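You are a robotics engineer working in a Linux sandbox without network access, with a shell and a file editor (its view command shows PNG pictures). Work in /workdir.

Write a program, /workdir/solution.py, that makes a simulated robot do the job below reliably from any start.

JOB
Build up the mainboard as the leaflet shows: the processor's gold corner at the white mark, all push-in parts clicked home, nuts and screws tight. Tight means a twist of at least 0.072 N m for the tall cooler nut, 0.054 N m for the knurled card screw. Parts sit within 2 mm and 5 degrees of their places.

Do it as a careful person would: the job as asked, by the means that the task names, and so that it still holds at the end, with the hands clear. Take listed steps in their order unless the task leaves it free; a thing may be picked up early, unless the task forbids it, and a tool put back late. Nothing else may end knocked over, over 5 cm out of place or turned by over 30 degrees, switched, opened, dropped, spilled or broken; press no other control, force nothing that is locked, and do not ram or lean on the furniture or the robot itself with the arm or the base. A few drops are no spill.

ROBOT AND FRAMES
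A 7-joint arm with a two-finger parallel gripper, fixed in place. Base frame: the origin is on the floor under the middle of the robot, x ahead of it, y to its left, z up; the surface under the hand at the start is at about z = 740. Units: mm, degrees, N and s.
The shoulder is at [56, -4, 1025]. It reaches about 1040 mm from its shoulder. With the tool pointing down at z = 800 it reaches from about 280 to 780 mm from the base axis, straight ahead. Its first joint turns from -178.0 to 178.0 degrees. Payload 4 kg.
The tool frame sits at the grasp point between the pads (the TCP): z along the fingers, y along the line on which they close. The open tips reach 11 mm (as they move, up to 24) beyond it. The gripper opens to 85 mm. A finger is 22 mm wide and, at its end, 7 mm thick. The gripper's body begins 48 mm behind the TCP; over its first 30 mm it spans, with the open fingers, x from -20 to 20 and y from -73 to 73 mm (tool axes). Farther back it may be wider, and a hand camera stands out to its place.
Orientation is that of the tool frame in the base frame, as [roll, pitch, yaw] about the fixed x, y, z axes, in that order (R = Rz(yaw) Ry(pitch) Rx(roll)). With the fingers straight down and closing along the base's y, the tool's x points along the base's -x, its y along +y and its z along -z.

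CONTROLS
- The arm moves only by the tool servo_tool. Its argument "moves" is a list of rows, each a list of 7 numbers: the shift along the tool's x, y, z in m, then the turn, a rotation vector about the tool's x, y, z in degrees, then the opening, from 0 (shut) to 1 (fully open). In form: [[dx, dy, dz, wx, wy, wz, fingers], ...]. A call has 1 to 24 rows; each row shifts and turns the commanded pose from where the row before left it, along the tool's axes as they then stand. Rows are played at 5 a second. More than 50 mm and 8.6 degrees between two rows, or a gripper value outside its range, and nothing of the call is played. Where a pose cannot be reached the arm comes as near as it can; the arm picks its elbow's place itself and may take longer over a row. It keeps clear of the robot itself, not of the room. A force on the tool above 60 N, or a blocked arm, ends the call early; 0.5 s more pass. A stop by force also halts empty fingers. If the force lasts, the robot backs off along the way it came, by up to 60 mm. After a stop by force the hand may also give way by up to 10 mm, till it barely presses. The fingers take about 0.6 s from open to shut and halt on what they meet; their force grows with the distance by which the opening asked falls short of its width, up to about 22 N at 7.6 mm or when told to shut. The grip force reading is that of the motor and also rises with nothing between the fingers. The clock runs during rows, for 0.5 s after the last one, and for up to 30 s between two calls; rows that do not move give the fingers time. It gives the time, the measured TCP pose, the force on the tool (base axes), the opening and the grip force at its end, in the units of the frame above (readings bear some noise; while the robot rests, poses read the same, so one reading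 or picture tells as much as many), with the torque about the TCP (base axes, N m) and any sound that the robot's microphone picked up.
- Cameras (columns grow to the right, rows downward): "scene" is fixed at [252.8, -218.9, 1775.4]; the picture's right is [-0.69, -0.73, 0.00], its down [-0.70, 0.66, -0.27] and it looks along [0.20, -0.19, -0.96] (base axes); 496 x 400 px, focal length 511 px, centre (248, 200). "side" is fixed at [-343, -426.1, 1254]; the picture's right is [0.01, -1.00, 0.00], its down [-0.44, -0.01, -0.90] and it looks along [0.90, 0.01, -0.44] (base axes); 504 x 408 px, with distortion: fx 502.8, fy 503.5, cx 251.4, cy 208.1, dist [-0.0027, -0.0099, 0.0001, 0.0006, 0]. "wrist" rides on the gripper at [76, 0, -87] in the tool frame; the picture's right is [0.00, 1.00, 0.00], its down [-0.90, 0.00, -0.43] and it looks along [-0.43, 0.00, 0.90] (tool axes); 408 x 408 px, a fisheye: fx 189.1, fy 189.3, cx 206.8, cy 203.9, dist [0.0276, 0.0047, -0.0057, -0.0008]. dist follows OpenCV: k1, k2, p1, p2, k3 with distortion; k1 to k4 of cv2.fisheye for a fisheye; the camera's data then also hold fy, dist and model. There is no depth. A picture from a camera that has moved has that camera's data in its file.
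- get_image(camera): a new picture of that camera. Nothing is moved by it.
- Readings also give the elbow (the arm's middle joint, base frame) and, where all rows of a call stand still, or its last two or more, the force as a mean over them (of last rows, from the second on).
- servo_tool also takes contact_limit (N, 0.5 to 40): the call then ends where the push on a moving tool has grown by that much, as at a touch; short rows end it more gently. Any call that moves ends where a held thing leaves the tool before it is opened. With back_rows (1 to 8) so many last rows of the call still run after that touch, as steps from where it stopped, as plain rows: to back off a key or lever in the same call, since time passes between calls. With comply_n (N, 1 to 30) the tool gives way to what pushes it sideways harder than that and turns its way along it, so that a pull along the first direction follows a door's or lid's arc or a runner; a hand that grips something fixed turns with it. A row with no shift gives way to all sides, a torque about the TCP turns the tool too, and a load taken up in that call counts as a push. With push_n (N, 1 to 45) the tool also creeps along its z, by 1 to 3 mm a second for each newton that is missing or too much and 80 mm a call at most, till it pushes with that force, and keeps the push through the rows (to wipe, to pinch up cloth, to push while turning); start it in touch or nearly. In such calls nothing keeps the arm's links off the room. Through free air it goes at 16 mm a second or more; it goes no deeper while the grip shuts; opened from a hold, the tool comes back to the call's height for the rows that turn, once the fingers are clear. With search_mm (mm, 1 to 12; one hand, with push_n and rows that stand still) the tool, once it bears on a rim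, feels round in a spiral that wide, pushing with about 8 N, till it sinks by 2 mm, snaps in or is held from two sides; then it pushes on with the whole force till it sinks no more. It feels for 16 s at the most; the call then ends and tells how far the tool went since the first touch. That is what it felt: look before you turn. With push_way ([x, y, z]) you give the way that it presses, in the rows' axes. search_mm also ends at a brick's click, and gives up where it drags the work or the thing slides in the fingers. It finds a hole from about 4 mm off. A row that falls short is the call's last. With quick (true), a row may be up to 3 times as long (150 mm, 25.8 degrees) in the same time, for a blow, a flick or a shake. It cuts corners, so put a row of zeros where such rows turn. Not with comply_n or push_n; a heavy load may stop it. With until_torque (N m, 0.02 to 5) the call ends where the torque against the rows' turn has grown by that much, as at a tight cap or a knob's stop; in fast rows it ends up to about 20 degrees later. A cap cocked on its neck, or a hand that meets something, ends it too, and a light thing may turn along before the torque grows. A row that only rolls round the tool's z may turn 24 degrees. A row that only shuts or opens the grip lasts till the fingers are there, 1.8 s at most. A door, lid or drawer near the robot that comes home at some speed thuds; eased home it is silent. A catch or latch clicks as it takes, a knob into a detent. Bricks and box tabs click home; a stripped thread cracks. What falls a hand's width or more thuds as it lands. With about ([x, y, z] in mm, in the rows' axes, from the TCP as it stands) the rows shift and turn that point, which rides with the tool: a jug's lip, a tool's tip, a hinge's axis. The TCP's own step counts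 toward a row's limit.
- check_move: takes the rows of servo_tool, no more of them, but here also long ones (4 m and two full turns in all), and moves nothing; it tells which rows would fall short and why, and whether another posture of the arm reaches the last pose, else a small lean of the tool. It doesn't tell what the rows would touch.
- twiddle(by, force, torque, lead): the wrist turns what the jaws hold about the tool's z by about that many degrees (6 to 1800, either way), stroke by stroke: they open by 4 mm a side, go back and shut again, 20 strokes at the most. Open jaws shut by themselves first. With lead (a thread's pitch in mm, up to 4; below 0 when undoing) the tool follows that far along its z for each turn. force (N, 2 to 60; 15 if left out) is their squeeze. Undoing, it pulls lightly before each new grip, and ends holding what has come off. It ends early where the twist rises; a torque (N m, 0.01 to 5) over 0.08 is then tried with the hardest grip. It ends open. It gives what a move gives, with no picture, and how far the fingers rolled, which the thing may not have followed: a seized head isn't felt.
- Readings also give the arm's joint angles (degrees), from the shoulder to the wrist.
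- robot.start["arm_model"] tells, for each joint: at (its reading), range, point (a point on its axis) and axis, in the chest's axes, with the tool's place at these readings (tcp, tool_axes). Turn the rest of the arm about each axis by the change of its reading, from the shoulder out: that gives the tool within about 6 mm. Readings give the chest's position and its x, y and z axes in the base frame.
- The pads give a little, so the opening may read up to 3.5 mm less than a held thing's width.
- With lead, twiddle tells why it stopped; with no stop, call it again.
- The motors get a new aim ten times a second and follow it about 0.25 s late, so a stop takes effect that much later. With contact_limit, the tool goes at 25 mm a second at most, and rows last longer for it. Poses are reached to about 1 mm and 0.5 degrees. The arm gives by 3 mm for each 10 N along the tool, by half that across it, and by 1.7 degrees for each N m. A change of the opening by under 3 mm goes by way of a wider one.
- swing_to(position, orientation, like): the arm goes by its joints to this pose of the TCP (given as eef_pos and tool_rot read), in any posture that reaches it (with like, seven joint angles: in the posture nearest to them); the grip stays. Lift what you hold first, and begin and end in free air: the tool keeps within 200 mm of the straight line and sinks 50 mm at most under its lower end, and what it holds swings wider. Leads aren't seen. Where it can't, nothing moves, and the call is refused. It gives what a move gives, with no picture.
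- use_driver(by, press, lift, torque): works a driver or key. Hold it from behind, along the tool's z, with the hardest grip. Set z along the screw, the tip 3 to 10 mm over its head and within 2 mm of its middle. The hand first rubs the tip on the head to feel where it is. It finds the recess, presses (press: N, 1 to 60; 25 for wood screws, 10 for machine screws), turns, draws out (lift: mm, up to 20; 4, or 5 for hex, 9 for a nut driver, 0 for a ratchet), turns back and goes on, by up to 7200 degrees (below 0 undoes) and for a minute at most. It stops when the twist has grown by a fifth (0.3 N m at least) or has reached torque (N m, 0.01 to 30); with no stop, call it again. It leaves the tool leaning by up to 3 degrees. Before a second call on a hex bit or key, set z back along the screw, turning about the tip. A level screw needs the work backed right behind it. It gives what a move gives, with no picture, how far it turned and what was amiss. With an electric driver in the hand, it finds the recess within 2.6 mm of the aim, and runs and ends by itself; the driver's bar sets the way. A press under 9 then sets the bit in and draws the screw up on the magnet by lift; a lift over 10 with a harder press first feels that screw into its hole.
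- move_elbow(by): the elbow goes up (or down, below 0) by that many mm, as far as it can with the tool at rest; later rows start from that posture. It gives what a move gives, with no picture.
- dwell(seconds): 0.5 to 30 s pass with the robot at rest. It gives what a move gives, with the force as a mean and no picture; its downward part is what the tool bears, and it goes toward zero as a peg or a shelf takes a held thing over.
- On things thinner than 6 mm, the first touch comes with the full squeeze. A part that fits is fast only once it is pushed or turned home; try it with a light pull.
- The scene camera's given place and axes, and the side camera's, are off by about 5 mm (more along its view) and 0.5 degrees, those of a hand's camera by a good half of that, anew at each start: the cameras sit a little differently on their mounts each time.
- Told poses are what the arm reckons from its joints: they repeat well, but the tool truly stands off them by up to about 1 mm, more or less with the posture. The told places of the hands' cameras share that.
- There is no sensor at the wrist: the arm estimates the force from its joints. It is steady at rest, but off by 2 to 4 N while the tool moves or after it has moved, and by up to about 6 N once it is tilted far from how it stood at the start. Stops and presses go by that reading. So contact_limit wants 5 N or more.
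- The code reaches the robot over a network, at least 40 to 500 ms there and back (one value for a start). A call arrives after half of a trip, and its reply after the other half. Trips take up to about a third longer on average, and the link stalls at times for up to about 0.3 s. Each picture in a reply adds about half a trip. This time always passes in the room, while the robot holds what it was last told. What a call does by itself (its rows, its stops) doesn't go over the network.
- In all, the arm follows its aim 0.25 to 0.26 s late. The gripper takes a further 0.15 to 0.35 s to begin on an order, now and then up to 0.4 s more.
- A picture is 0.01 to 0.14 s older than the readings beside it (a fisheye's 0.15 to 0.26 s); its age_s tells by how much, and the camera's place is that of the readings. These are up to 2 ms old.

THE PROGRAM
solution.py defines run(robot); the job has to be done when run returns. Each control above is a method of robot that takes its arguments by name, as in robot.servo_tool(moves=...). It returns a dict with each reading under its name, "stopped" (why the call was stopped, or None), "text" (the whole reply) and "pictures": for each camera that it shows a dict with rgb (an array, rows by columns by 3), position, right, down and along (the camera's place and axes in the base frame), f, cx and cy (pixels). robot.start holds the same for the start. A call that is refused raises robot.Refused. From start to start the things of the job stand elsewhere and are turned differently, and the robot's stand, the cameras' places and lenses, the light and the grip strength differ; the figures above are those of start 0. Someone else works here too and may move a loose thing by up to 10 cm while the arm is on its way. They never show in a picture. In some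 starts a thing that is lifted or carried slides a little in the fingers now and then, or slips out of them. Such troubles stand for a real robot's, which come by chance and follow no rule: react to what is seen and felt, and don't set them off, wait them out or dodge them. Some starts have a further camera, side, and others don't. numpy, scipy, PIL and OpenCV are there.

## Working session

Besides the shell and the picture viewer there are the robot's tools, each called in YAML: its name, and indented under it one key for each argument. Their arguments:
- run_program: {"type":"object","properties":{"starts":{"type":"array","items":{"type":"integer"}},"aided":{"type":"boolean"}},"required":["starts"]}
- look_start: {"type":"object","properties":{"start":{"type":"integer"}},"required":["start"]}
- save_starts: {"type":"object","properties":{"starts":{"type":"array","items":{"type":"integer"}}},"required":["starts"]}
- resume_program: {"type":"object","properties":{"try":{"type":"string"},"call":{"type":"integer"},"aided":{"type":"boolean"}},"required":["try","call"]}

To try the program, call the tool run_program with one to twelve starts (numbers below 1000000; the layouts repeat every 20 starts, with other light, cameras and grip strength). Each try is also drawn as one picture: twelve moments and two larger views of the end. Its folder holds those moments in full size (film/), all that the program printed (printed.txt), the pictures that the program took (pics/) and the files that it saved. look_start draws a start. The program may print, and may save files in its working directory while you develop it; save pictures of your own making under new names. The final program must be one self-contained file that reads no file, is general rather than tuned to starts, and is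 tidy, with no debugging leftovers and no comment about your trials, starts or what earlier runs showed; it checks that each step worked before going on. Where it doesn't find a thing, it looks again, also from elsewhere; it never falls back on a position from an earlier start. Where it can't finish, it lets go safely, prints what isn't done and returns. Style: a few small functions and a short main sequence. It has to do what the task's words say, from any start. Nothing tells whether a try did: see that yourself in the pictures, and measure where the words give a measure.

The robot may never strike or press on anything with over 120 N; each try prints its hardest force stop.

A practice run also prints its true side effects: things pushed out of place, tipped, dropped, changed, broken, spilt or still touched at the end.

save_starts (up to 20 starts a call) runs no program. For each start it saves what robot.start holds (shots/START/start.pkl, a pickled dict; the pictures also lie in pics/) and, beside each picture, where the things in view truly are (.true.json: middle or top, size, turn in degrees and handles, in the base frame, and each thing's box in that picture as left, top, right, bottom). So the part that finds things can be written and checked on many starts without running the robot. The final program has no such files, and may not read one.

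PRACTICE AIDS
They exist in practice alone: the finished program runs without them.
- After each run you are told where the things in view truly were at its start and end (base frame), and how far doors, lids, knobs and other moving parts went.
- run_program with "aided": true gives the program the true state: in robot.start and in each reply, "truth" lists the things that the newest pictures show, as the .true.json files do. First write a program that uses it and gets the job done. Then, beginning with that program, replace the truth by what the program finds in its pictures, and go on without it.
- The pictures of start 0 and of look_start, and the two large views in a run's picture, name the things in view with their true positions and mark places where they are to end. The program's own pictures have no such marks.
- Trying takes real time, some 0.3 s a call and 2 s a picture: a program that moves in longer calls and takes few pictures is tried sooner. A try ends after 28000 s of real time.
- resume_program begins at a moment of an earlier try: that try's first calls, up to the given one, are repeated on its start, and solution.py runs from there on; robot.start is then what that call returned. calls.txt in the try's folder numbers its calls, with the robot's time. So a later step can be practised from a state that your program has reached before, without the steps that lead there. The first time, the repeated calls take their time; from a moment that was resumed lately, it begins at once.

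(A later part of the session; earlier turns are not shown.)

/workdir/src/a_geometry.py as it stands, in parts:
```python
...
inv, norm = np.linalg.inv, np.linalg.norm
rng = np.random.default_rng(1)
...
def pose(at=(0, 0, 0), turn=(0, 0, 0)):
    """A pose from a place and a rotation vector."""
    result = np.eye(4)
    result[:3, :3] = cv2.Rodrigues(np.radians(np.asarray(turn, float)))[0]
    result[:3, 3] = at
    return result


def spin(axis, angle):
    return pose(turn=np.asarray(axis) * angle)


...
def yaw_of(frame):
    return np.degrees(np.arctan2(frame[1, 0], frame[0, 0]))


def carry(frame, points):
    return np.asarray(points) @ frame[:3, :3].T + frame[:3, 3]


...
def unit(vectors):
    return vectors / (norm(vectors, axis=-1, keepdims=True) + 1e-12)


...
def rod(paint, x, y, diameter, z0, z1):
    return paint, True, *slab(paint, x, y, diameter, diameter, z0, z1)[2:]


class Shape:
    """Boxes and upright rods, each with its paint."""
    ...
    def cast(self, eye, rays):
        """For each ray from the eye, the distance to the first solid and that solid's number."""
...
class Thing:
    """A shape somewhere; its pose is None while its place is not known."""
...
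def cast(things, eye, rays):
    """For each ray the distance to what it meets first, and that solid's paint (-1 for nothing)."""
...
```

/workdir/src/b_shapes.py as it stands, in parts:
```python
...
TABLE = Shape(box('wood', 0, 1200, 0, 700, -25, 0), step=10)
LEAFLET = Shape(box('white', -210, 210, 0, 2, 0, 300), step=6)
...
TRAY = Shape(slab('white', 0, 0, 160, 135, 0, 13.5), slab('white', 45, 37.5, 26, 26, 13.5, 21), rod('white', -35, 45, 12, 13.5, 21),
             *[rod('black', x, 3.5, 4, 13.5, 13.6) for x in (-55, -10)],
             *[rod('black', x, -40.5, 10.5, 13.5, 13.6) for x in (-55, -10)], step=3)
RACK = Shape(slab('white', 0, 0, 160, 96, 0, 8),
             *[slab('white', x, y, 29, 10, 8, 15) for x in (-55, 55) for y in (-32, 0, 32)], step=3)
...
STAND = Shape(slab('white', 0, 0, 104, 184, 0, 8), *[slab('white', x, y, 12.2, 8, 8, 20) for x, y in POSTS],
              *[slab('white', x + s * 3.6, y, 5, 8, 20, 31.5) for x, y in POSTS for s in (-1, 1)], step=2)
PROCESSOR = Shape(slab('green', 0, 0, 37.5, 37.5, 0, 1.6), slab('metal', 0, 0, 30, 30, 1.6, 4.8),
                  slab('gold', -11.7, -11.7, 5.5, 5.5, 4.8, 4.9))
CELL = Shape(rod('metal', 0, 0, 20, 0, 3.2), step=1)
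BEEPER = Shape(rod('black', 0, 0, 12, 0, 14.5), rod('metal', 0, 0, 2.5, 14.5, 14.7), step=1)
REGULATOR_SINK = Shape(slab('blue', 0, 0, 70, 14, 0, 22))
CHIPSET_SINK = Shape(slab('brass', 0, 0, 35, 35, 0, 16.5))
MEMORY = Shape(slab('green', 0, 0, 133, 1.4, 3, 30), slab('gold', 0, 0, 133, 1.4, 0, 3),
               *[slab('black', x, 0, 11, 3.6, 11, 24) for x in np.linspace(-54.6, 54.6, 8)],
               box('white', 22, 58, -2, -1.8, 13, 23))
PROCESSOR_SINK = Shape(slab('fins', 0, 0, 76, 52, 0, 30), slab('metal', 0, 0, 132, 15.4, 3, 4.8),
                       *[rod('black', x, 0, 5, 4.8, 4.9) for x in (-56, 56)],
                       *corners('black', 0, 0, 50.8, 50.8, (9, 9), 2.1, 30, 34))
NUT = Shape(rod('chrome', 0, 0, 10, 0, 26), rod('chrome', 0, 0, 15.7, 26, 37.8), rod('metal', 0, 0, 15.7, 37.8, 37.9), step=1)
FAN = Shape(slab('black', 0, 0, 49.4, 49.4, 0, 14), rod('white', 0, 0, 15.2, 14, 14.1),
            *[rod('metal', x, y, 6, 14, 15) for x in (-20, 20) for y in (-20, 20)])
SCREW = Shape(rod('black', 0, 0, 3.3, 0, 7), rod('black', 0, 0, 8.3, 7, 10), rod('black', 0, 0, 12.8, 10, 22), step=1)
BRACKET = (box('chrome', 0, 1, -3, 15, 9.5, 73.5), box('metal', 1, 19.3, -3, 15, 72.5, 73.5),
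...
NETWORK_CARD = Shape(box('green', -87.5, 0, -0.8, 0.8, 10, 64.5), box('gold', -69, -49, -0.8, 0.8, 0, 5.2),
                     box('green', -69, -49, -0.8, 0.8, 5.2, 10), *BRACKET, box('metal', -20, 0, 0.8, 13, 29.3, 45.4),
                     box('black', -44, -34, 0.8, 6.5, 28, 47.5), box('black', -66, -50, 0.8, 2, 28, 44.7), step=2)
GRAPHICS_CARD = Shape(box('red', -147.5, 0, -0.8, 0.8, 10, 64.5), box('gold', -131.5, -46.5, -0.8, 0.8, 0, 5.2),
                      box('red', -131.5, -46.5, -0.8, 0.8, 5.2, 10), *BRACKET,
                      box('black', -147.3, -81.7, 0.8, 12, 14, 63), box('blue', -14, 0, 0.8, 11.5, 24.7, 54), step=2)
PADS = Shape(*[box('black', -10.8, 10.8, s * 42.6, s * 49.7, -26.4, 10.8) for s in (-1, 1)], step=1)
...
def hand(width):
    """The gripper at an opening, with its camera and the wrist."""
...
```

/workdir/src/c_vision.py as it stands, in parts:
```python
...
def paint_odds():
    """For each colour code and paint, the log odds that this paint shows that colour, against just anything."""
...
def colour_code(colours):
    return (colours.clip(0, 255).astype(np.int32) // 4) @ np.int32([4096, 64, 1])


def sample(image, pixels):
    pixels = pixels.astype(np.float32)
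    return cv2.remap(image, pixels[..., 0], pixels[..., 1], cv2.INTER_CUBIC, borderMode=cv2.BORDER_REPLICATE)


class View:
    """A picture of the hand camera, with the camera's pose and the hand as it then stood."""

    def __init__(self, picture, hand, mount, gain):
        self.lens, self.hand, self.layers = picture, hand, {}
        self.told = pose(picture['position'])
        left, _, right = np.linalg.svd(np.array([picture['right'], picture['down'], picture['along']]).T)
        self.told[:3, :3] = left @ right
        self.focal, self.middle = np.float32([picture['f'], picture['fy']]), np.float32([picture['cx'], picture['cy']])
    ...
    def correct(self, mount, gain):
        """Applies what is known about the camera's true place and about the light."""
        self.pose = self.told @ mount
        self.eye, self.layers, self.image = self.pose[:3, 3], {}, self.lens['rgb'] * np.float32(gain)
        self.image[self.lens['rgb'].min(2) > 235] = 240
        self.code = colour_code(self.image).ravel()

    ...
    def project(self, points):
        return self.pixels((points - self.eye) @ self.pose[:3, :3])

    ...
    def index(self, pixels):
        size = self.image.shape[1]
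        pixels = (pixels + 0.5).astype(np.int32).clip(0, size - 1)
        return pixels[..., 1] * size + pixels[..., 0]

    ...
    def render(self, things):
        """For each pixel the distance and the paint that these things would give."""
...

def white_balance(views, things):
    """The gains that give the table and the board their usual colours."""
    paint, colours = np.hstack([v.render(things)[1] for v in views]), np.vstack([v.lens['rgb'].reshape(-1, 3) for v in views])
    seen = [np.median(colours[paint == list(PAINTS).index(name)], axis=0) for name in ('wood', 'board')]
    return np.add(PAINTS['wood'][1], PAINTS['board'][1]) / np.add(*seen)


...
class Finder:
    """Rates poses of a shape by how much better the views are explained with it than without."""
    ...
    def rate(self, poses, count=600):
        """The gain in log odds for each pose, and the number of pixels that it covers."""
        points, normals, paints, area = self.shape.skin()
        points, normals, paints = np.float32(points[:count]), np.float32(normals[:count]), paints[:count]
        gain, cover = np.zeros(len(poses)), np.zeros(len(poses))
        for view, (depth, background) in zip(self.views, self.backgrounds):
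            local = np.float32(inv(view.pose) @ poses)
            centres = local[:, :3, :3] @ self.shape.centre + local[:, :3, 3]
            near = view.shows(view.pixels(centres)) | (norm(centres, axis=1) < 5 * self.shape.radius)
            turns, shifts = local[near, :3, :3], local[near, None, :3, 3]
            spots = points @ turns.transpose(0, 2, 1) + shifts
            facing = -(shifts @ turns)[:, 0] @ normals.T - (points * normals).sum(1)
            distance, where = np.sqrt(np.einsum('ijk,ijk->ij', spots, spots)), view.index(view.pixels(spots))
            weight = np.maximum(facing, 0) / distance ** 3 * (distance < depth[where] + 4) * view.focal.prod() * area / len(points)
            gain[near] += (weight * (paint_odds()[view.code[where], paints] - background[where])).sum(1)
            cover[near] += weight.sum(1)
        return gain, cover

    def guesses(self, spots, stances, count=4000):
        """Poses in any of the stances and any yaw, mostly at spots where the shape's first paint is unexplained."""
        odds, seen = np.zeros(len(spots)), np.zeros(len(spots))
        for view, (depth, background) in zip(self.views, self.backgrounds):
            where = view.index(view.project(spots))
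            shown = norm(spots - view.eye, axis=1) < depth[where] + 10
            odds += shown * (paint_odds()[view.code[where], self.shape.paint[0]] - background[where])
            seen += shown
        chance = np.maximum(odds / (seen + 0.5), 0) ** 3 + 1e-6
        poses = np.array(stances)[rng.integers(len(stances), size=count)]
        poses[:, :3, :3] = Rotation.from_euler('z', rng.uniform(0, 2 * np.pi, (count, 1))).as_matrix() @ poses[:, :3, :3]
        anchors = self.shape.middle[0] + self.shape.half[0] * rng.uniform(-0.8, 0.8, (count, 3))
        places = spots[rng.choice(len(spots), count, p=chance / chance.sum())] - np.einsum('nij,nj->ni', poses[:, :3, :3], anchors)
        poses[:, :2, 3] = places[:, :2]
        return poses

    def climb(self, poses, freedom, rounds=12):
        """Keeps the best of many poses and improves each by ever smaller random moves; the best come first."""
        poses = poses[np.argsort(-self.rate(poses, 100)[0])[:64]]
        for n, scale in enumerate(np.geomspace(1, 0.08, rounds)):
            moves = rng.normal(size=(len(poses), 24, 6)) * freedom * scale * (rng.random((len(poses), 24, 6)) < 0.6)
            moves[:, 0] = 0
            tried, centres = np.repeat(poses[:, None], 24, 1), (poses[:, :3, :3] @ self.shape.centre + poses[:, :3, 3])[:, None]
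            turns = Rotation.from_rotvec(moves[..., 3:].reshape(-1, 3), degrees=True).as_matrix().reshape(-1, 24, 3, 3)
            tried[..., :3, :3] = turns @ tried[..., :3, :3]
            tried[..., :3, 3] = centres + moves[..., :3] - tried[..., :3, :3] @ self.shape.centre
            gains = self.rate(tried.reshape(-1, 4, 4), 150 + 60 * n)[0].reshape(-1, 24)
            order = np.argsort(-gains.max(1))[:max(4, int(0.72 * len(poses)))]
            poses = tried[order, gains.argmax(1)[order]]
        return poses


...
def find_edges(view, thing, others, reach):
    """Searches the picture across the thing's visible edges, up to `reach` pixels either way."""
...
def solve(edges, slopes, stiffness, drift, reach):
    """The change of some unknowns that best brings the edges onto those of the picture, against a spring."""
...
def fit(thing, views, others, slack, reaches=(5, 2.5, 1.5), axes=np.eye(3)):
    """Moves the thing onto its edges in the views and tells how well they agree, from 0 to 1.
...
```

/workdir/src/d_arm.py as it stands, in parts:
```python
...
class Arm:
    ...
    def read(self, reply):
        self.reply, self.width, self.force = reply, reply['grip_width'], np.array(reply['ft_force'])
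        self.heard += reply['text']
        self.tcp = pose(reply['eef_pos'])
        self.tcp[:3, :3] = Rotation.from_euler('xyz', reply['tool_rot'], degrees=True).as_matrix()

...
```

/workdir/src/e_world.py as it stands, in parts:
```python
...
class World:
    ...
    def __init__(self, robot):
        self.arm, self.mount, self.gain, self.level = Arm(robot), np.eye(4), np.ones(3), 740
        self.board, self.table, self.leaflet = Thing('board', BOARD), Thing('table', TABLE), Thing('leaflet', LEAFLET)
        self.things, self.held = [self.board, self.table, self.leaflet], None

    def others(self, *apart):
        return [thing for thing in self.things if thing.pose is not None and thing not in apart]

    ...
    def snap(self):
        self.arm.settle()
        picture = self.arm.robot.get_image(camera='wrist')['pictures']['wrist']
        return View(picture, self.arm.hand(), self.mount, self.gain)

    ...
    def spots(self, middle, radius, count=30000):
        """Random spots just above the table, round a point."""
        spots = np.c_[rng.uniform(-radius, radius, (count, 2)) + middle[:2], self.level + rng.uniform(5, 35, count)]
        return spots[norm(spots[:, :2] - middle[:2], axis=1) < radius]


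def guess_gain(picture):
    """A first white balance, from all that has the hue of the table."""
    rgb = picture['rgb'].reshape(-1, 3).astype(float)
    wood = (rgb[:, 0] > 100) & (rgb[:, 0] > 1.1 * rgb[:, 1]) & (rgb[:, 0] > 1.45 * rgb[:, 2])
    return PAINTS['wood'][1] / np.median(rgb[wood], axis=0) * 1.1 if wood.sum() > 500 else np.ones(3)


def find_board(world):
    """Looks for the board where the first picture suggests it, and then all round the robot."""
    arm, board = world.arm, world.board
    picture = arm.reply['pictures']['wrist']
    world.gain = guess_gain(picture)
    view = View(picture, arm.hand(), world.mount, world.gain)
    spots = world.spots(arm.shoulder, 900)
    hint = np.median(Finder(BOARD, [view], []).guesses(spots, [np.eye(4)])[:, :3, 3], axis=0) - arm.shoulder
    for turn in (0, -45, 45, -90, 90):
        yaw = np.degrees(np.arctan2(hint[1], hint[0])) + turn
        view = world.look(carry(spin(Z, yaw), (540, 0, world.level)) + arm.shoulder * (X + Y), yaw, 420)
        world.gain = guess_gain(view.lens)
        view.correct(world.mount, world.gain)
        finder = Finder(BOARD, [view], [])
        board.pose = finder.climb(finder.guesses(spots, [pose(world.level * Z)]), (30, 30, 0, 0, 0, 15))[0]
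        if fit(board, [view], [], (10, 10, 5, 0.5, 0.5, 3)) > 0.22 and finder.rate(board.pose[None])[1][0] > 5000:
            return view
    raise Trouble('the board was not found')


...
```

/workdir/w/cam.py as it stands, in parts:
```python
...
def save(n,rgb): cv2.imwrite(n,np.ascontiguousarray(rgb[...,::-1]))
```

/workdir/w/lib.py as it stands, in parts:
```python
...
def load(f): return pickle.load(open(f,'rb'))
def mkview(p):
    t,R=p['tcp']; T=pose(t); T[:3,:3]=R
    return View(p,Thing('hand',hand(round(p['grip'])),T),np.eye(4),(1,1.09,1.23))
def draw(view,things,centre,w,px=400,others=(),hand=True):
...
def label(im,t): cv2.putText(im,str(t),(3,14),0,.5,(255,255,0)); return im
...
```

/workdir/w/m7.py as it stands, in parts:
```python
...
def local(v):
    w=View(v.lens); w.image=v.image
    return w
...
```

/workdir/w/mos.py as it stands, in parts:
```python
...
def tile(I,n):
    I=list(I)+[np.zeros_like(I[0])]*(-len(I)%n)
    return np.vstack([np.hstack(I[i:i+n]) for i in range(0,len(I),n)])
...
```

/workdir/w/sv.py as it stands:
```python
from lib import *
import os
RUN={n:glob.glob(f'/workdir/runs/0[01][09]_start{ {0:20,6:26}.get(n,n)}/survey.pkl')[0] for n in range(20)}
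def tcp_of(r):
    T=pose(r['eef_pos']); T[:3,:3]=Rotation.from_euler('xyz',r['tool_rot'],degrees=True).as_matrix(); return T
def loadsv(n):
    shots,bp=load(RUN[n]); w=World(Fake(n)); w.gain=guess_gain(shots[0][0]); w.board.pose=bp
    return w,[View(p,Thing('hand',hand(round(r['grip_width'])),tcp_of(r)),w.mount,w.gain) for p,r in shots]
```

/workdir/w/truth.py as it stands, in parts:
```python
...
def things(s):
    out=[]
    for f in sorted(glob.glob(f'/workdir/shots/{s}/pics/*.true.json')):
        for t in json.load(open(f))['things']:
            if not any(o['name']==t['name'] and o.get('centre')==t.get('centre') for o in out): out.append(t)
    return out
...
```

```bash
cd /workdir/w; cat >> sv.py <<'E'
def calsv(n):
    w,V=loadsv(n); w.mount,w.board.pose=load('/workdir/w/cal20.pkl')[n]; w.table.pose=w.board.pose@pose((-400,-200,0))
    w.gain=white_balance(V[3:11],[w.board,w.table])
    for v in V: v.correct(w.mount,w.gain)
    return w,V
def topdown(w,V,x0=-520,x1=520,y0=-280,y1=330,s=.75,z=0):
    u,v=np.meshgrid(np.arange(x0,x1,1/s),np.arange(y1,y0,-1/s)); Xp=carry(w.board.pose,np.dstack([u,v,0*u+z]))
    A=0;W=1e-30
    for view in V:
        px=view.project(Xp); dep=view.render([])[0][view.index(px)]>1000; d=Xp-view.eye; c=abs(d[...,2])/norm(d,axis=2)
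        wt=dep*c**60; A=A+sample(view.image,px)*wt[...,None]; W=W+wt
    return (255*(A/W[...,None]/255).clip(0,1)**.8).astype(np.uint8)
E
cat > c2.py <<'E'
from sv import *
I=[]
for n in (1,3,10,12,15,19):
    w,V=calsv(n); print(n,w.gain); I.append(label(topdown(w,V[3:11]),n))
save('t.png',tile(I,2))
E
python3 c2.py
```

```text
1 [0.88 0.95 1.03]
3 [0.87 1.   1.19]
10 [0.77 0.84 0.97]
12 [0.82 0.88 0.94]
15 [0.95 1.   1.01]
19 [0.89 0.99 1.14]
```

View /workdir/w/t.png

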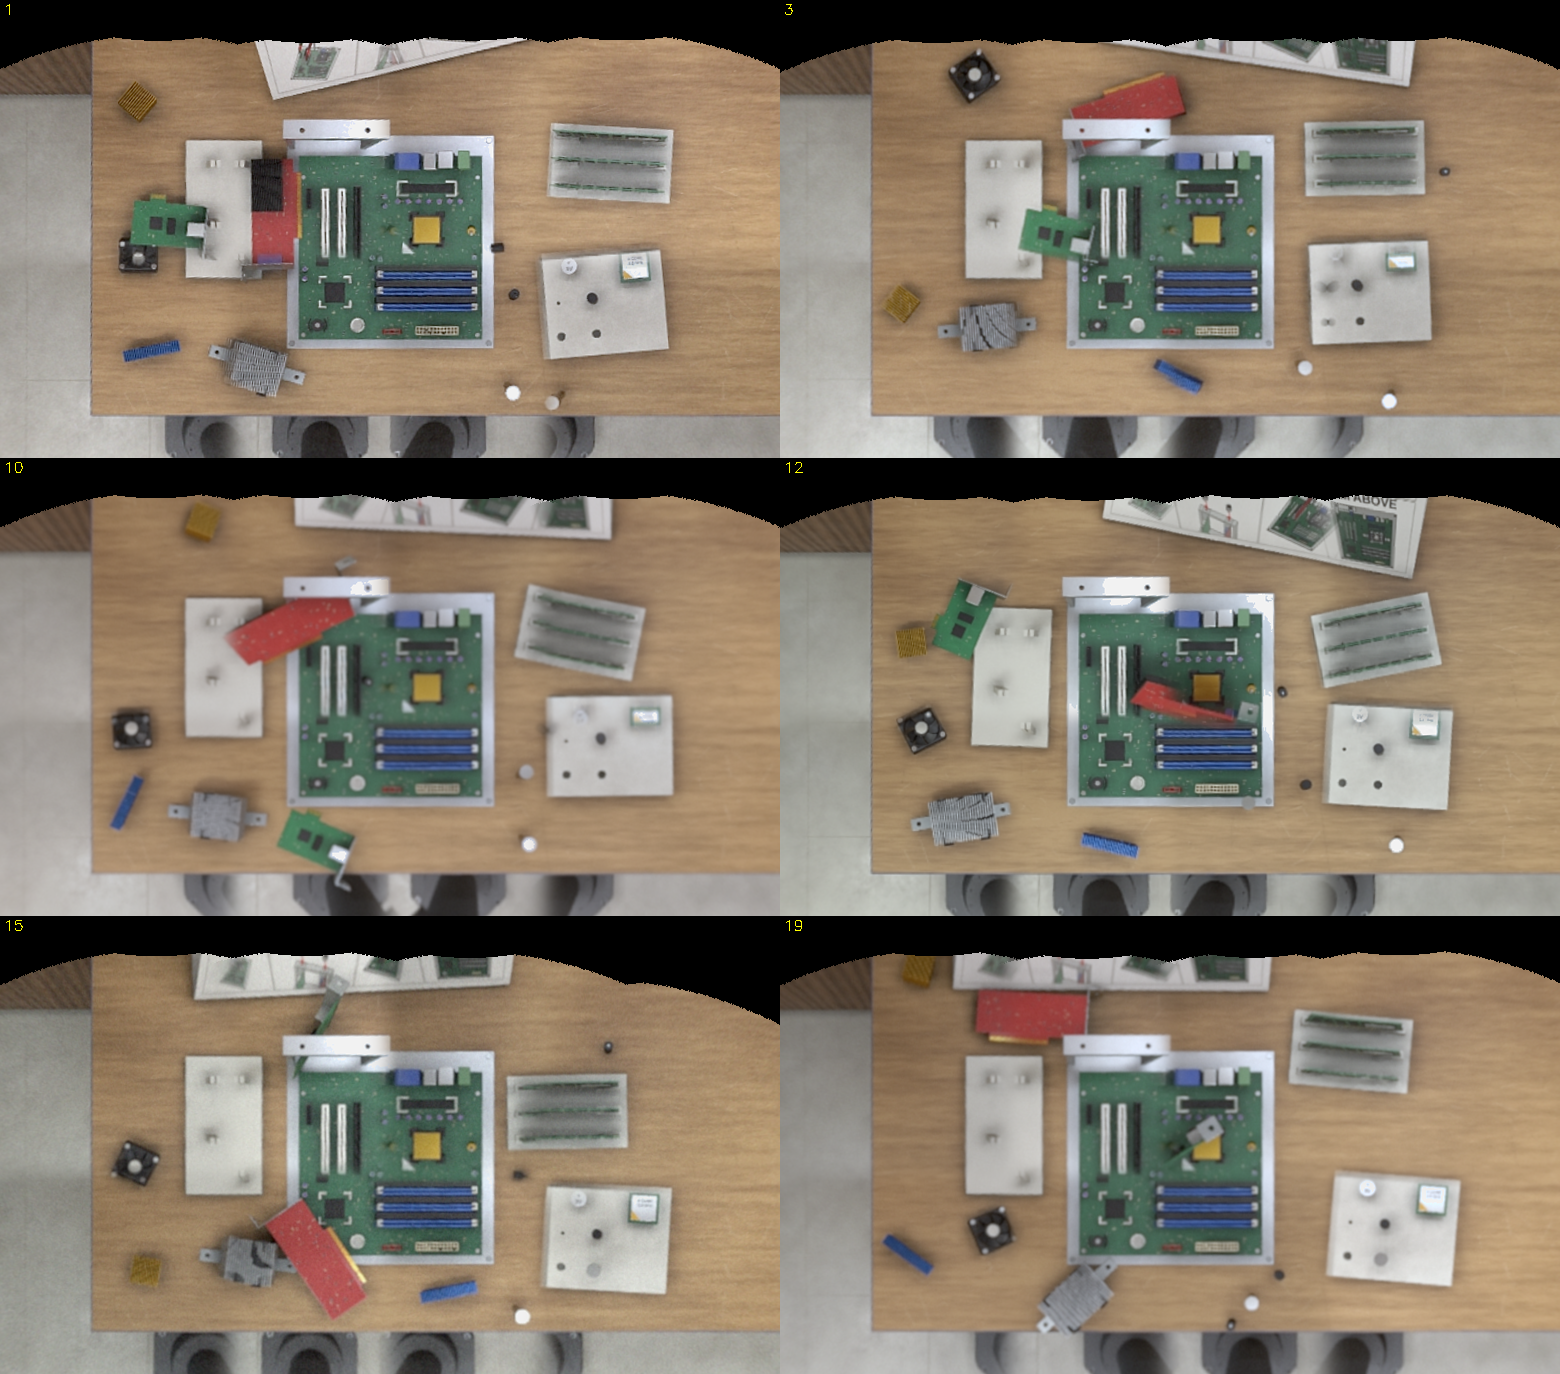

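```bash
cd /workdir; python3 - <<'E'
import re
p='src/c_vision.py'; s=open(p).read()
old=s[s.index("class View:"):s.index("def white_balance")]
new='''class Lens:
    """The hand camera's fisheye lens, and the part of its picture that the gripper's body leaves free."""

    def __init__(self, picture):
        self.dist, self.size = picture['dist'], picture['rgb'].shape[1]
        self.focal, self.middle = np.float32([picture['f'], picture['fy']]), np.float32([picture['cx'], picture['cy']])
        pixels = np.indices(picture['rgb'].shape[:2])[::-1].reshape(2, -1).T
        self.free = self.shows(pixels)
        flat = (pixels[self.free] - self.middle) / self.focal
        angle = norm(flat, axis=1) / self.bend(norm(flat, axis=1) / self.bend(norm(flat, axis=1)))
        self.rays = np.c_[unit(flat) * np.sin(angle)[:, None], np.cos(angle)]

    def bend(self, angle):
        k, square = self.dist, np.minimum(angle * angle, 1.7)
        return 1 + square * (k[0] + square * (k[1] + square * (k[2] + square * k[3])))

    def pixels(self, local):
        across = np.sqrt(local[..., 0] ** 2 + local[..., 1] ** 2) + 1e-6
        angle = np.arctan2(across, local[..., 2])
        return local[..., :2] * (angle * self.bend(angle) / across)[..., None] * self.focal + self.middle

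    def shows(self, pixels):
        inside = ((pixels > 3) & (pixels < (self.size - 4, 0.76 * self.size))).all(-1)
        return inside & (norm(pixels - self.middle, axis=-1) < 0.5 * self.size)

    def index(self, pixels):
        pixels = (pixels + 0.5).astype(np.int32).clip(0, self.size - 1)
        return pixels[..., 1] * self.size + pixels[..., 0]


class View:
    """A picture of the hand camera, with the camera's pose and the hand as it then stood."""

    def __init__(self, picture, hand, lens, mount, gain):
        self.rgb, self.hand, self.lens, self.told = picture['rgb'], hand, lens, pose(picture['position'])
        left, _, right = np.linalg.svd(np.array([picture['right'], picture['down'], picture['along']]).T)
        self.told[:3, :3] = left @ right
        self.correct(mount, gain)

    def correct(self, mount, gain):
        """Applies what is known about the camera's true place and about the light."""
        self.pose = self.told @ mount
        self.eye, self.layers, self.image = self.pose[:3, 3], {}, self.rgb * np.float32(gain)
        self.image[self.rgb.min(2) > 235] = 240
        self.code = colour_code(self.image).ravel()

    def project(self, points):
        return self.lens.pixels((points - self.eye) @ self.pose[:3, :3])

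    def layer(self, thing):
        """The pixels that a thing covers, with their distances and paints."""
        key = thing.shape, thing.pose.tobytes()
        if key not in self.layers:
            distance, paint = cast([thing], self.eye, self.lens.rays @ self.pose[:3, :3].T)
            met = paint >= 0
            self.layers[key] = np.flatnonzero(self.lens.free)[met], np.float32(distance[met]), np.int8(paint[met])
        return self.layers[key]

    def render(self, things):
        """For each pixel the distance and the paint that these things would give."""
        depth, paint = self.lens.free * np.float32(1e4), np.zeros(len(self.code), int)
        for thing in [*things, self.hand]:
            where, distance, paints = self.layer(thing)
            first = distance < depth[where]
            depth[where[first]], paint[where[first]] = distance[first], paints[first] * (thing is not self.hand)
        return depth, paint

    def explained(self, things):
        """For each pixel the distance to these things, and how well they account for its colour."""
        depth, paint = self.render(things)
        row = self.lens.size
        return depth, np.max([paint_odds()[self.code, np.roll(paint, s)] for s in (0, 1, -1, row, -row)], axis=0)


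'''
s=s.replace(old,new)
s=s.replace("v.lens['rgb']","v.rgb").replace("view.shows(view.pixels(centres))","view.lens.shows(view.lens.pixels(centres))").replace("view.index(view.pixels(spots))","view.lens.index(view.lens.pixels(spots))")
s=s.replace("view.focal","view.lens.focal").replace("view.index(","view.lens.index(").replace("view.shows(","view.lens.shows(")
old=s[s.index("        places = spots[rng.choice"):s.index("    def climb")]
new='''        places = spots[rng.choice(len(spots), count, p=chance / chance.sum())] - np.einsum('nij,nj->ni', poses[:, :3, :3], anchors)
        poses[:, :2, 3] = places[:, :2]
        poses[:, 2, 3] += (places - poses[:, :3, 3])[:, 2].clip(0, rise)
        return poses

'''
s=s.replace(old,new).replace("def guesses(self, spots, stances, count=4000):","def guesses(self, spots, stances, rise=0, count=4000):")
open(p,'w').write(s)

p='src/e_world.py'; s=open(p).read()
s=s.replace("self.things, self.held = [self.board, self.table, self.leaflet], None","self.things, self.held, self.lens = [self.board, self.table, self.leaflet], None, Lens(robot.start['pictures']['wrist'])")
s=s.replace("View(picture, self.arm.hand(), self.mount, self.gain)","View(picture, self.arm.hand(), self.lens, self.mount, self.gain)")
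s=s.replace("View(picture, arm.hand(), world.mount, world.gain)","View(picture, arm.hand(), world.lens, world.mount, world.gain)")
s=s.replace("def guess_gain(picture):","def guess_gain(rgb):").replace("rgb = picture['rgb'].reshape","rgb = rgb.reshape").replace("guess_gain(picture)","guess_gain(picture['rgb'])").replace("guess_gain(view.lens)","guess_gain(view.rgb)")
s+='''def calibrate(world, views):
    """Finds the camera's true place on the hand and the board's pose, from the board's edges and the finger pads."""
    board, drift = world.board, np.zeros(12)
    board.pose = pose((*board.pose[:2, 3], world.level), Z * yaw_of(board.pose))
    stiffness = np.diag(1 / np.square([4, 4, 4, 0.5, 0.5, 0.5, 10, 10, 1, 0.01, 0.01, 3]))
    for n, reach in enumerate((8, 5, 2.5, 1.5, 1.5)):
        edges, slopes, centre = [], [], board.centre()
        for view in views:
            found = [find_edges(view, board, [view.hand], reach), find_edges(view, Thing('pads', PADS, view.hand.pose), [], reach)]
            for seen, on_board in zip(found[:1 + (n > 2)], (1, 0)):
                edges.append(seen)
                slopes.append(np.c_[-seen.slopes(view.eye) @ np.kron(np.eye(2), view.pose[:3, :3]), on_board * seen.slopes(centre)])
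        change = solve(edges, slopes, stiffness, drift, reach)[0]
        drift += change
        world.mount = world.mount @ pose(change[:3], change[3:6])
        board.pose = pose(centre + change[6:9], change[9:]) @ pose(-centre) @ board.pose
        for view in views:
            view.correct(world.mount, world.gain)
    world.level = board.pose[2, 3]


'''
open(p,'w').write(s)
p='w/sv.py'; s=open(p).read()
s=s.replace("guess_gain(shots[0][0])","guess_gain(shots[0][0]['rgb'])").replace("tcp_of(r)),w.mount","tcp_of(r)),w.lens,w.mount").replace("view.index(px)","view.lens.index(px)").replace("(-400,-200,0)","(-398,-222,0)")
open(p,'w').write(s)
p='w/lib.py'; s=open(p).read()
s=s.replace("T),np.eye(4),(1,1.09,1.23))","T),Lens(p),np.eye(4),(1,1.09,1.23))")
open(p,'w').write(s)
E
cd w; cat > c1.py <<'E'
from sv import *
out={}
for n in range(20):
    w,V=loadsv(n); t=time.time()
    calibrate(w,V[:11]); print(n,w.mount[:3,3].round(1),w.level.round(2),round(time.time()-t,1),end=' | ')
    out[n]=(w.mount,w.board.pose)
pickle.dump(out,open('cal20.pkl','wb'))
E
python3 c1.py; cat leaf.py; python3 - <<'E'
import json,glob
names=set()
for f in glob.glob('/workdir/shots/*/pics/*.true.json'):
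    for t in json.load(open(f))['things']: names.add(t['name'])
print(names)
E
```

```text
0 [ 1.2  0.5 -2.3] 739.94 1.8 | 1 [ 0.8  1.7 -1. ] 739.46 1.5 | 2 [ 0.6 -0.6 -0.3] 740.37 1.5 | 3 [  2.5   0.3 -11.1] 739.91 1.5 | 4 [-0.5 -0.3  2.5] 739.77 1.6 | 5 [-1.2  1.1  0.4] 739.64 1.5 | 6 [ 1.2 -1.9  1. ] 739.51 1.5 | 7 [ 3.6 -1.1 -1.1] 739.32 1.5 | 8 [ 1.   2.6 -0.1] 740.02 1.5 | 9 [-0.9  0.5 -2.9] 740.01 1.5 | 10 [ 2.5 -3.9  2.2] 740.31 1.5 | 11 [-0.4  0.6 -3.7] 740.21 1.5 | 12 [-0.1 -1.5 -4.1] 739.6 1.5 | 13 [ 2.5 -0.  -2. ] 739.69 1.5 | 14 [ 0.3 -0.3 -8.3] 739.63 1.5 | 15 [ 1.5 -0.6 -0.8] 739.89 1.5 | 16 [ 0.2  2.2 -0.1] 739.59 1.5 | 17 [-0.3  4.  -0.7] 739.87 1.4 | 18 [ 2.8  0.1 -1.2] 739.63 1.5 | 19 [-0.   0.2 -7.3] 739.44 1.5 | from cam import *
import pickle
S=pickle.load(open('../runs/004_start0/shots.pkl','rb'))
o=np.array([804,-423,741.]); a=np.radians(-134.5); ex=np.array([np.cos(a),np.sin(a),0]); n=np.array([-np.sin(a),np.cos(a),0])
lean=np.radians(28.4); ey=n*np.sin(lean)+np.array([0,0,np.cos(lean)])
ims=[]
for i,(u,s) in enumerate([(55,222),(160,222),(260,222),(365,222),(365,135),(260,135),(160,135),(55,135),(55,50),(160,50),(260,50),(365,50)]):
    ims.append(rect(S[i][0],o+ex*u+ey*s,ex,ey,120,100,6))
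I=[ims[k] for k in [0,1,2,3,7,6,5,4,8,9,10,11]]
for r in range(3):
    save(f'leaf{r}.png',np.vstack([np.hstack(I[4*r:4*r+2]),np.hstack(I[4*r+2:4*r+4])]))
{'small cooler fan', 'processor heat sink', 'knurled card screw', 'beeper', 'long memory card', 'processor', 'tall cooler nut', 'graphics card', 'long regulator heat sink', 'coin cell', 'network card', 'square chipset heat sink'}
```

```bash
cd /workdir; python3 - <<'E'
p='src/b_shapes.py'; s=open(p).read()
s=s.replace("NUT = Shape(rod('chrome', 0, 0, 10, 0, 26), rod('chrome', 0, 0, 15.7, 26, 37.8), rod('metal', 0, 0, 15.7, 37.8, 37.9), step=1)",
"NUT = Shape(rod('metal', 0, 0, 15.7, 37.8, 37.9), rod('chrome', 0, 0, 15.7, 26, 37.8), rod('chrome', 0, 0, 10, 0, 26), step=1)")
s=s.replace("SCREW = Shape(rod('black', 0, 0, 3.3, 0, 7), rod('black', 0, 0, 8.3, 7, 10), rod('black', 0, 0, 12.8, 10, 22), step=1)",
"SCREW = Shape(rod('black', 0, 0, 12.8, 10, 22), rod('black', 0, 0, 8.3, 7, 10), rod('black', 0, 0, 3.3, 0, 7), step=1)")
open(p,'w').write(s)
E
cd w; cat > f1.py <<'E'
from sv import *
from multiprocessing import Pool
UP=[(0,0,0)]; ROD=[(0,0,0),(0,0,0),(90,0,0),(180,0,0)]; CARD=[(90,0,0),(-90,0,0),(0,0,0),(45,0,0),(-45,0,0)]
KINDS=[('table',TABLE,UP,0,0),('leaflet',LEAFLET,[(-28.4,0,0)],0,0),('tray',TRAY,UP,0,0),('stand',STAND,UP,0,0),('rack',RACK,UP,0,0),
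('graphics card',GRAPHICS_CARD,CARD,30,20),('network card',NETWORK_CARD,CARD,30,20),*[('long memory card',MEMORY,UP,10,0)]*3,('processor heat sink',PROCESSOR_SINK,UP,3,0),
('small cooler fan',FAN,UP,10,0),('long regulator heat sink',REGULATOR_SINK,UP,10,0),('square chipset heat sink',CHIPSET_SINK,UP,10,0),('processor',PROCESSOR,UP,22,0),('coin cell',CELL,UP,22,0),
*[('tall cooler nut',NUT,UP,14,0)]*2,*[('knurled card screw',SCREW,ROD,14,0)]*2,('beeper',BEEPER,ROD[:3],14,0)]
def resting(shape,turns,level): return [pose((level-carry(pose(turn=t),shape.hull)[:,2].min())*Z)@pose(turn=t) for t in turns]
def go(n):
    w,V=calsv(n); w.level=w.board.pose[2,3]; V=V[:11]; out=[]
    spots=carry(w.board.pose,rng.uniform((-420,-230,2),(420,330,45),(60000,3)))
    w.table.pose=None
    for name,shape,turns,rise,tilt in KINDS:
        t0=time.time(); t=Thing(name,shape)
        F=Finder(shape,V,w.others()); r=shape.radius
        if name=='table': g=np.array([w.board.pose@pose((-600+a,-350+b,0)) for a in range(-300,301,30) for b in range(-200,201,30)])
        else: g=F.guesses(spots,resting(shape,turns,w.level),rise)
        s=2+r/6
        poses=F.climb(g,(s,s,min(rise/4,s),tilt,tilt,np.degrees(s/r)))
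        t.pose=poses[0]; 
        q=fit(t,V,w.others(),(5,5,.01+rise/5,.01+tilt/4,.01+tilt/4,5),(3,1.5))
        g,c=F.rate(np.array([t.pose,poses[0]]))
        w.things.append(t); out.append((name,t.pose,q,g[0],c[0],g[1],time.time()-t0))
    return out
if __name__=='__main__':
    N=[int(a) for a in sys.argv[1:]] or range(20)
    with Pool(2) as p: R=dict(zip(N,p.map(go,N)))
    pickle.dump(R,open('found.pkl','wb'))
E
cat > f2.py <<'E'
from f1 import *
import collections
R=load('found.pkl'); D=collections.defaultdict(list); SH={k[0]:k[1] for k in KINDS}
for n,out in R.items():
    T=truth_things(n); B=load('cal20.pkl')[n][1]
    for name,p,q,g,c,g0,dt in out:
        t=Thing(name,SH[name],p); o=[x for x in T if x['name']==name]
        if o:
            e=min(norm(t.centre()-x['centre']) for x in o)
            D[name].append((n,e,q,g/c,dt))
        else: D[name].append((n,0,q,g/c,dt)); 
for name,l in D.items():
    a=np.array(l); ok=a[:,1]<5
    print(f'{name:26s} ok {ok.sum()}/{len(a)} err {np.median(a[ok,1]):.1f} q {a[ok,2].min():.2f}-{np.median(a[ok,2]):.2f} g {a[ok,3].min():.2f}-{np.median(a[ok,3]):.2f} t {a[:,4].mean():.1f}', ' '.join('%d:%.0f(q%.2f g%.2f)'%tuple(r[:4]) for r in a[~ok]))
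E
export OMP_NUM_THREADS=1 OPENBLAS_NUM_THREADS=1; time python3 f1.py; python3 f2.py
```

```text
table                      ok 20/20 err 0.0 q 0.05-0.11 g 1.23-1.62 t 2.2 
leaflet                    ok 20/20 err 0.0 q 0.03-0.06 g -2.51-1.70 t 1.3 
tray                       ok 20/20 err 0.0 q 0.10-0.49 g 2.22-4.07 t 1.0 
stand                      ok 20/20 err 0.0 q 0.12-0.40 g 1.51-3.72 t 1.1 
rack                       ok 20/20 err 0.0 q 0.21-0.38 g 2.34-3.02 t 0.9 
graphics card              ok 20/20 err 1.1 q 0.18-0.33 g 2.47-4.07 t 1.1 
network card               ok 4/20 err 0.9 q 0.29-0.37 g 2.32-3.37 t 1.0 0:24(q0.15 g3.02) 1:378(q0.09 g1.10) 2:24(q0.22 g3.73) 3:21(q0.19 g3.22) 4:12(q0.17 g2.85) 5:11(q0.22 g3.08) 6:22(q0.22 g3.40) 7:8(q0.23 g2.84) 8:42(q0.25 g0.93) 9:19(q0.25 g2.93) 10:23(q0.11 g3.10) 12:47(q0.09 g3.79) 14:22(q0.14 g1.16) 17:6(q0.17 g2.09) 18:16(q0.14 g3.25) 19:209(q0.09 g1.42)
long memory card           ok 12/60 err 1.3 q 0.12-0.15 g 1.25-1.69 t 0.6 0:201(q0.07 g1.47) 0:195(q0.11 g1.51) 0:162(q0.07 g1.09) 1:221(q0.10 g1.30) 1:383(q0.04 g0.49) 1:231(q0.07 g1.16) 3:91(q0.05 g1.11) 3:139(q0.07 g0.69) 3:106(q0.07 g1.48) 4:249(q0.09 g0.71) 5:10(q0.14 g1.49) 5:191(q0.07 g1.54) 5:235(q0.10 g0.94) 6:273(q0.07 g0.88) 6:321(q0.10 g1.67) 6:249(q0.07 g1.55) 7:136(q0.07 g1.33) 7:178(q0.07 g1.49) 7:656(q0.04 g1.11) 8:133(q0.07 g1.55) 8:133(q0.07 g1.34) 10:127(q0.03 g1.31) 10:152(q0.04 g0.70) 10:138(q0.03 g1.07) 11:230(q0.05 g1.37) 11:212(q0.06 g1.23) 11:261(q0.05 g0.39) 12:117(q0.06 g1.57) 12:111(q0.07 g1.59) 12:85(q0.06 g1.17) 13:148(q0.08 g1.57) 13:128(q0.06 g1.24) 13:212(q0.08 g0.92) 14:314(q0.06 g1.73) 14:295(q0.07 g1.55) 14:271(q0.07 g0.77) 15:249(q0.06 g1.32) 15:282(q0.09 g1.74) 15:212(q0.05 g1.04) 16:139(q0.07 g1.60) 16:171(q0.08 g1.04) 16:147(q0.08 g1.54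) 17:108(q0.08 g1.66) 18:163(q0.06 g1.37) 18:17(q0.12 g1.73) 19:215(q0.03 g1.31) 19:262(q0.04 g0.67) 19:187(q0.04 g1.30)
processor heat sink        ok 18/20 err 0.8 q 0.22-0.37 g 2.48-2.80 t 1.0 12:570(q0.08 g2.67) 16:569(q0.10 g2.90)
small cooler fan           ok 18/20 err 1.1 q 0.33-0.46 g 1.95-3.42 t 0.8 1:271(q0.20 g0.32) 15:562(q0.09 g3.17)
long regulator heat sink   ok 20/20 err 1.5 q 0.18-0.36 g 1.14-3.33 t 1.0 
square chipset heat sink   ok 17/20 err 1.5 q 0.31-0.53 g 3.22-4.09 t 0.7 1:11(q0.48 g3.46) 6:396(q0.50 g0.93) 19:7(q0.24 g4.97)
real	3m34.362s
user	6m16.345s
sys	0m14.006s
numpy/_core/fromnumeric.py:3860: RuntimeWarning: Mean of empty slice.
  return _methods._mean(a, axis=axis, dtype=dtype,
numpy/_core/_methods.py:144: RuntimeWarning: invalid value encountered in scalar divide
  ret = ret.dtype.type(ret / rcount)
Traceback (most recent call last):
  File "/workdir/w/f2.py", line 14, in <module>
    print(f'{name:26s} ok {ok.sum()}/{len(a)} err {np.median(a[ok,1]):.1f} q {a[ok,2].min():.2f}-{np.median(a[ok,2]):.2f} g {a[ok,3].min():.2f}-{np.median(a[ok,3]):.2f} t {a[:,4].mean():.1f}', ' '.join('%d:%.0f(q%.2f g%.2f)'%tuple(r[:4]) for r in a[~ok]))
                                                                              ~~~~~~~~~~~^^
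ValueError: zero-size array to reduction operation minimum which has no identity
```

```bash
cd /workdir/w; cat > ref.py <<'E'
from f1 import *
SH={k[0]:k[1] for k in KINDS}
def go(n):
    w,V=calsv(n); w.level=w.board.pose[2,3]; F=load('found.pkl')[n]; out=[]
    for name,p,*_ in F:
        if name in('tray','stand','rack'): out.append(Thing(name,SH[name],p))
    for x in truth_things(n):
        name=x['name']; sh=SH[name]
        if any(o.name==name and norm(o.centre()-x['centre'])<3 for o in out): continue
        R=spin(Z,x['yaw'])@spin(X,x['tilt'] if x['tilt']>20 and sh.radius<30 else 0)
        t=Thing(name,sh,pose(x['centre'])@R@pose(-sh.centre)); t.tilt=x['tilt']; out.append(t)
    w.things+=out
    cards=[t for t in out if t.name in('graphics card','network card')]
    keep={t:t.pose for t in cards}
    for t in cards: t.pose=None
    for t in out:
        if t in cards or getattr(t,'tilt',0)>20:
            c=carry(keep.get(t,t.pose),t.shape.centre); Fi=Finder(t.shape,V,w.others(t))
            g=np.tile(np.eye(4),(6000,1,1)); g[:,:3,:3]=Rotation.random(6000).as_matrix(); g[:,:3,3]=c-g[:,:3,:3]@t.shape.centre
            g=g[abs(np.degrees(np.arccos(g[:,2,2]))-t.tilt)<8]
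            t.pose=Fi.climb(g,(1,1,1,10,10,10))[0]
    for t in out:
        k=3 if t in cards or getattr(t,'tilt',0)>1 else .01
        t.q=fit(t,V,w.others(t),(1,1,.5,k,k,2),(3,1.5))
    return [(t.name,t.pose,t.q) for t in out]
if __name__=='__main__':
    with Pool(2) as p: R=dict(zip(range(20),p.map(go,range(20))))
    pickle.dump(R,open('ref.pkl','wb'))
    import collections; D=collections.defaultdict(list)
    for n in R:
        for name,p,q in R[n]: D[name].append(q)
    for k,v in D.items(): print(k,np.round(np.percentile(v,[0,10,50,100]),2))
E
export OMP_NUM_THREADS=1 OPENBLAS_NUM_THREADS=1; time python3 ref.py
cat >> sv.py <<'E'
SHAPES={'table':TABLE,'leaflet':LEAFLET,'tray':TRAY,'stand':STAND,'rack':RACK,'graphics card':GRAPHICS_CARD,'network card':NETWORK_CARD,'long memory card':MEMORY,'processor heat sink':PROCESSOR_SINK,'small cooler fan':FAN,'long regulator heat sink':REGULATOR_SINK,'square chipset heat sink':CHIPSET_SINK,'processor':PROCESSOR,'coin cell':CELL,'tall cooler nut':NUT,'knurled card screw':SCREW,'beeper':BEEPER}
def refs(n): return [Thing(a,SHAPES[a],p) for a,p,q in load('/workdir/w/ref.pkl')[n]]
E
cat > c3.py <<'E'
from sv import *
I=[]
for n in range(20):
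    w,V=calsv(n); T=refs(n)
    for nm,i in(('graphics card',12),('network card',14)):
        t=[x for x in T if x.name==nm][0]
        I.append(label(draw(V[i],[t],t.centre(),190 if i==12 else 140,px=200,others=[w.board]+T),n))
save('t.png',tile(I,8))
E
python3 c3.py
```

```text
tray [0.1  0.4  0.53 0.62]
stand [0.1  0.18 0.47 0.52]
rack [0.19 0.21 0.36 0.68]
processor [0.17 0.19 0.24 0.28]
processor heat sink [0.24 0.27 0.37 0.42]
coin cell [0.25 0.27 0.36 0.42]
beeper [0.26 0.3  0.5  0.57]
tall cooler nut [0.32 0.37 0.47 0.64]
small cooler fan [0.32 0.35 0.45 0.51]
square chipset heat sink [0.19 0.35 0.5  0.62]
long regulator heat sink [0.2  0.23 0.36 0.43]
long memory card [0.13 0.14 0.18 0.28]
graphics card [0.21 0.28 0.32 0.41]
knurled card screw [0.26 0.32 0.54 0.67]
network card [0.21 0.28 0.37 0.43]
real	1m32.071s
user	2m25.450s
sys	0m16.984s
```

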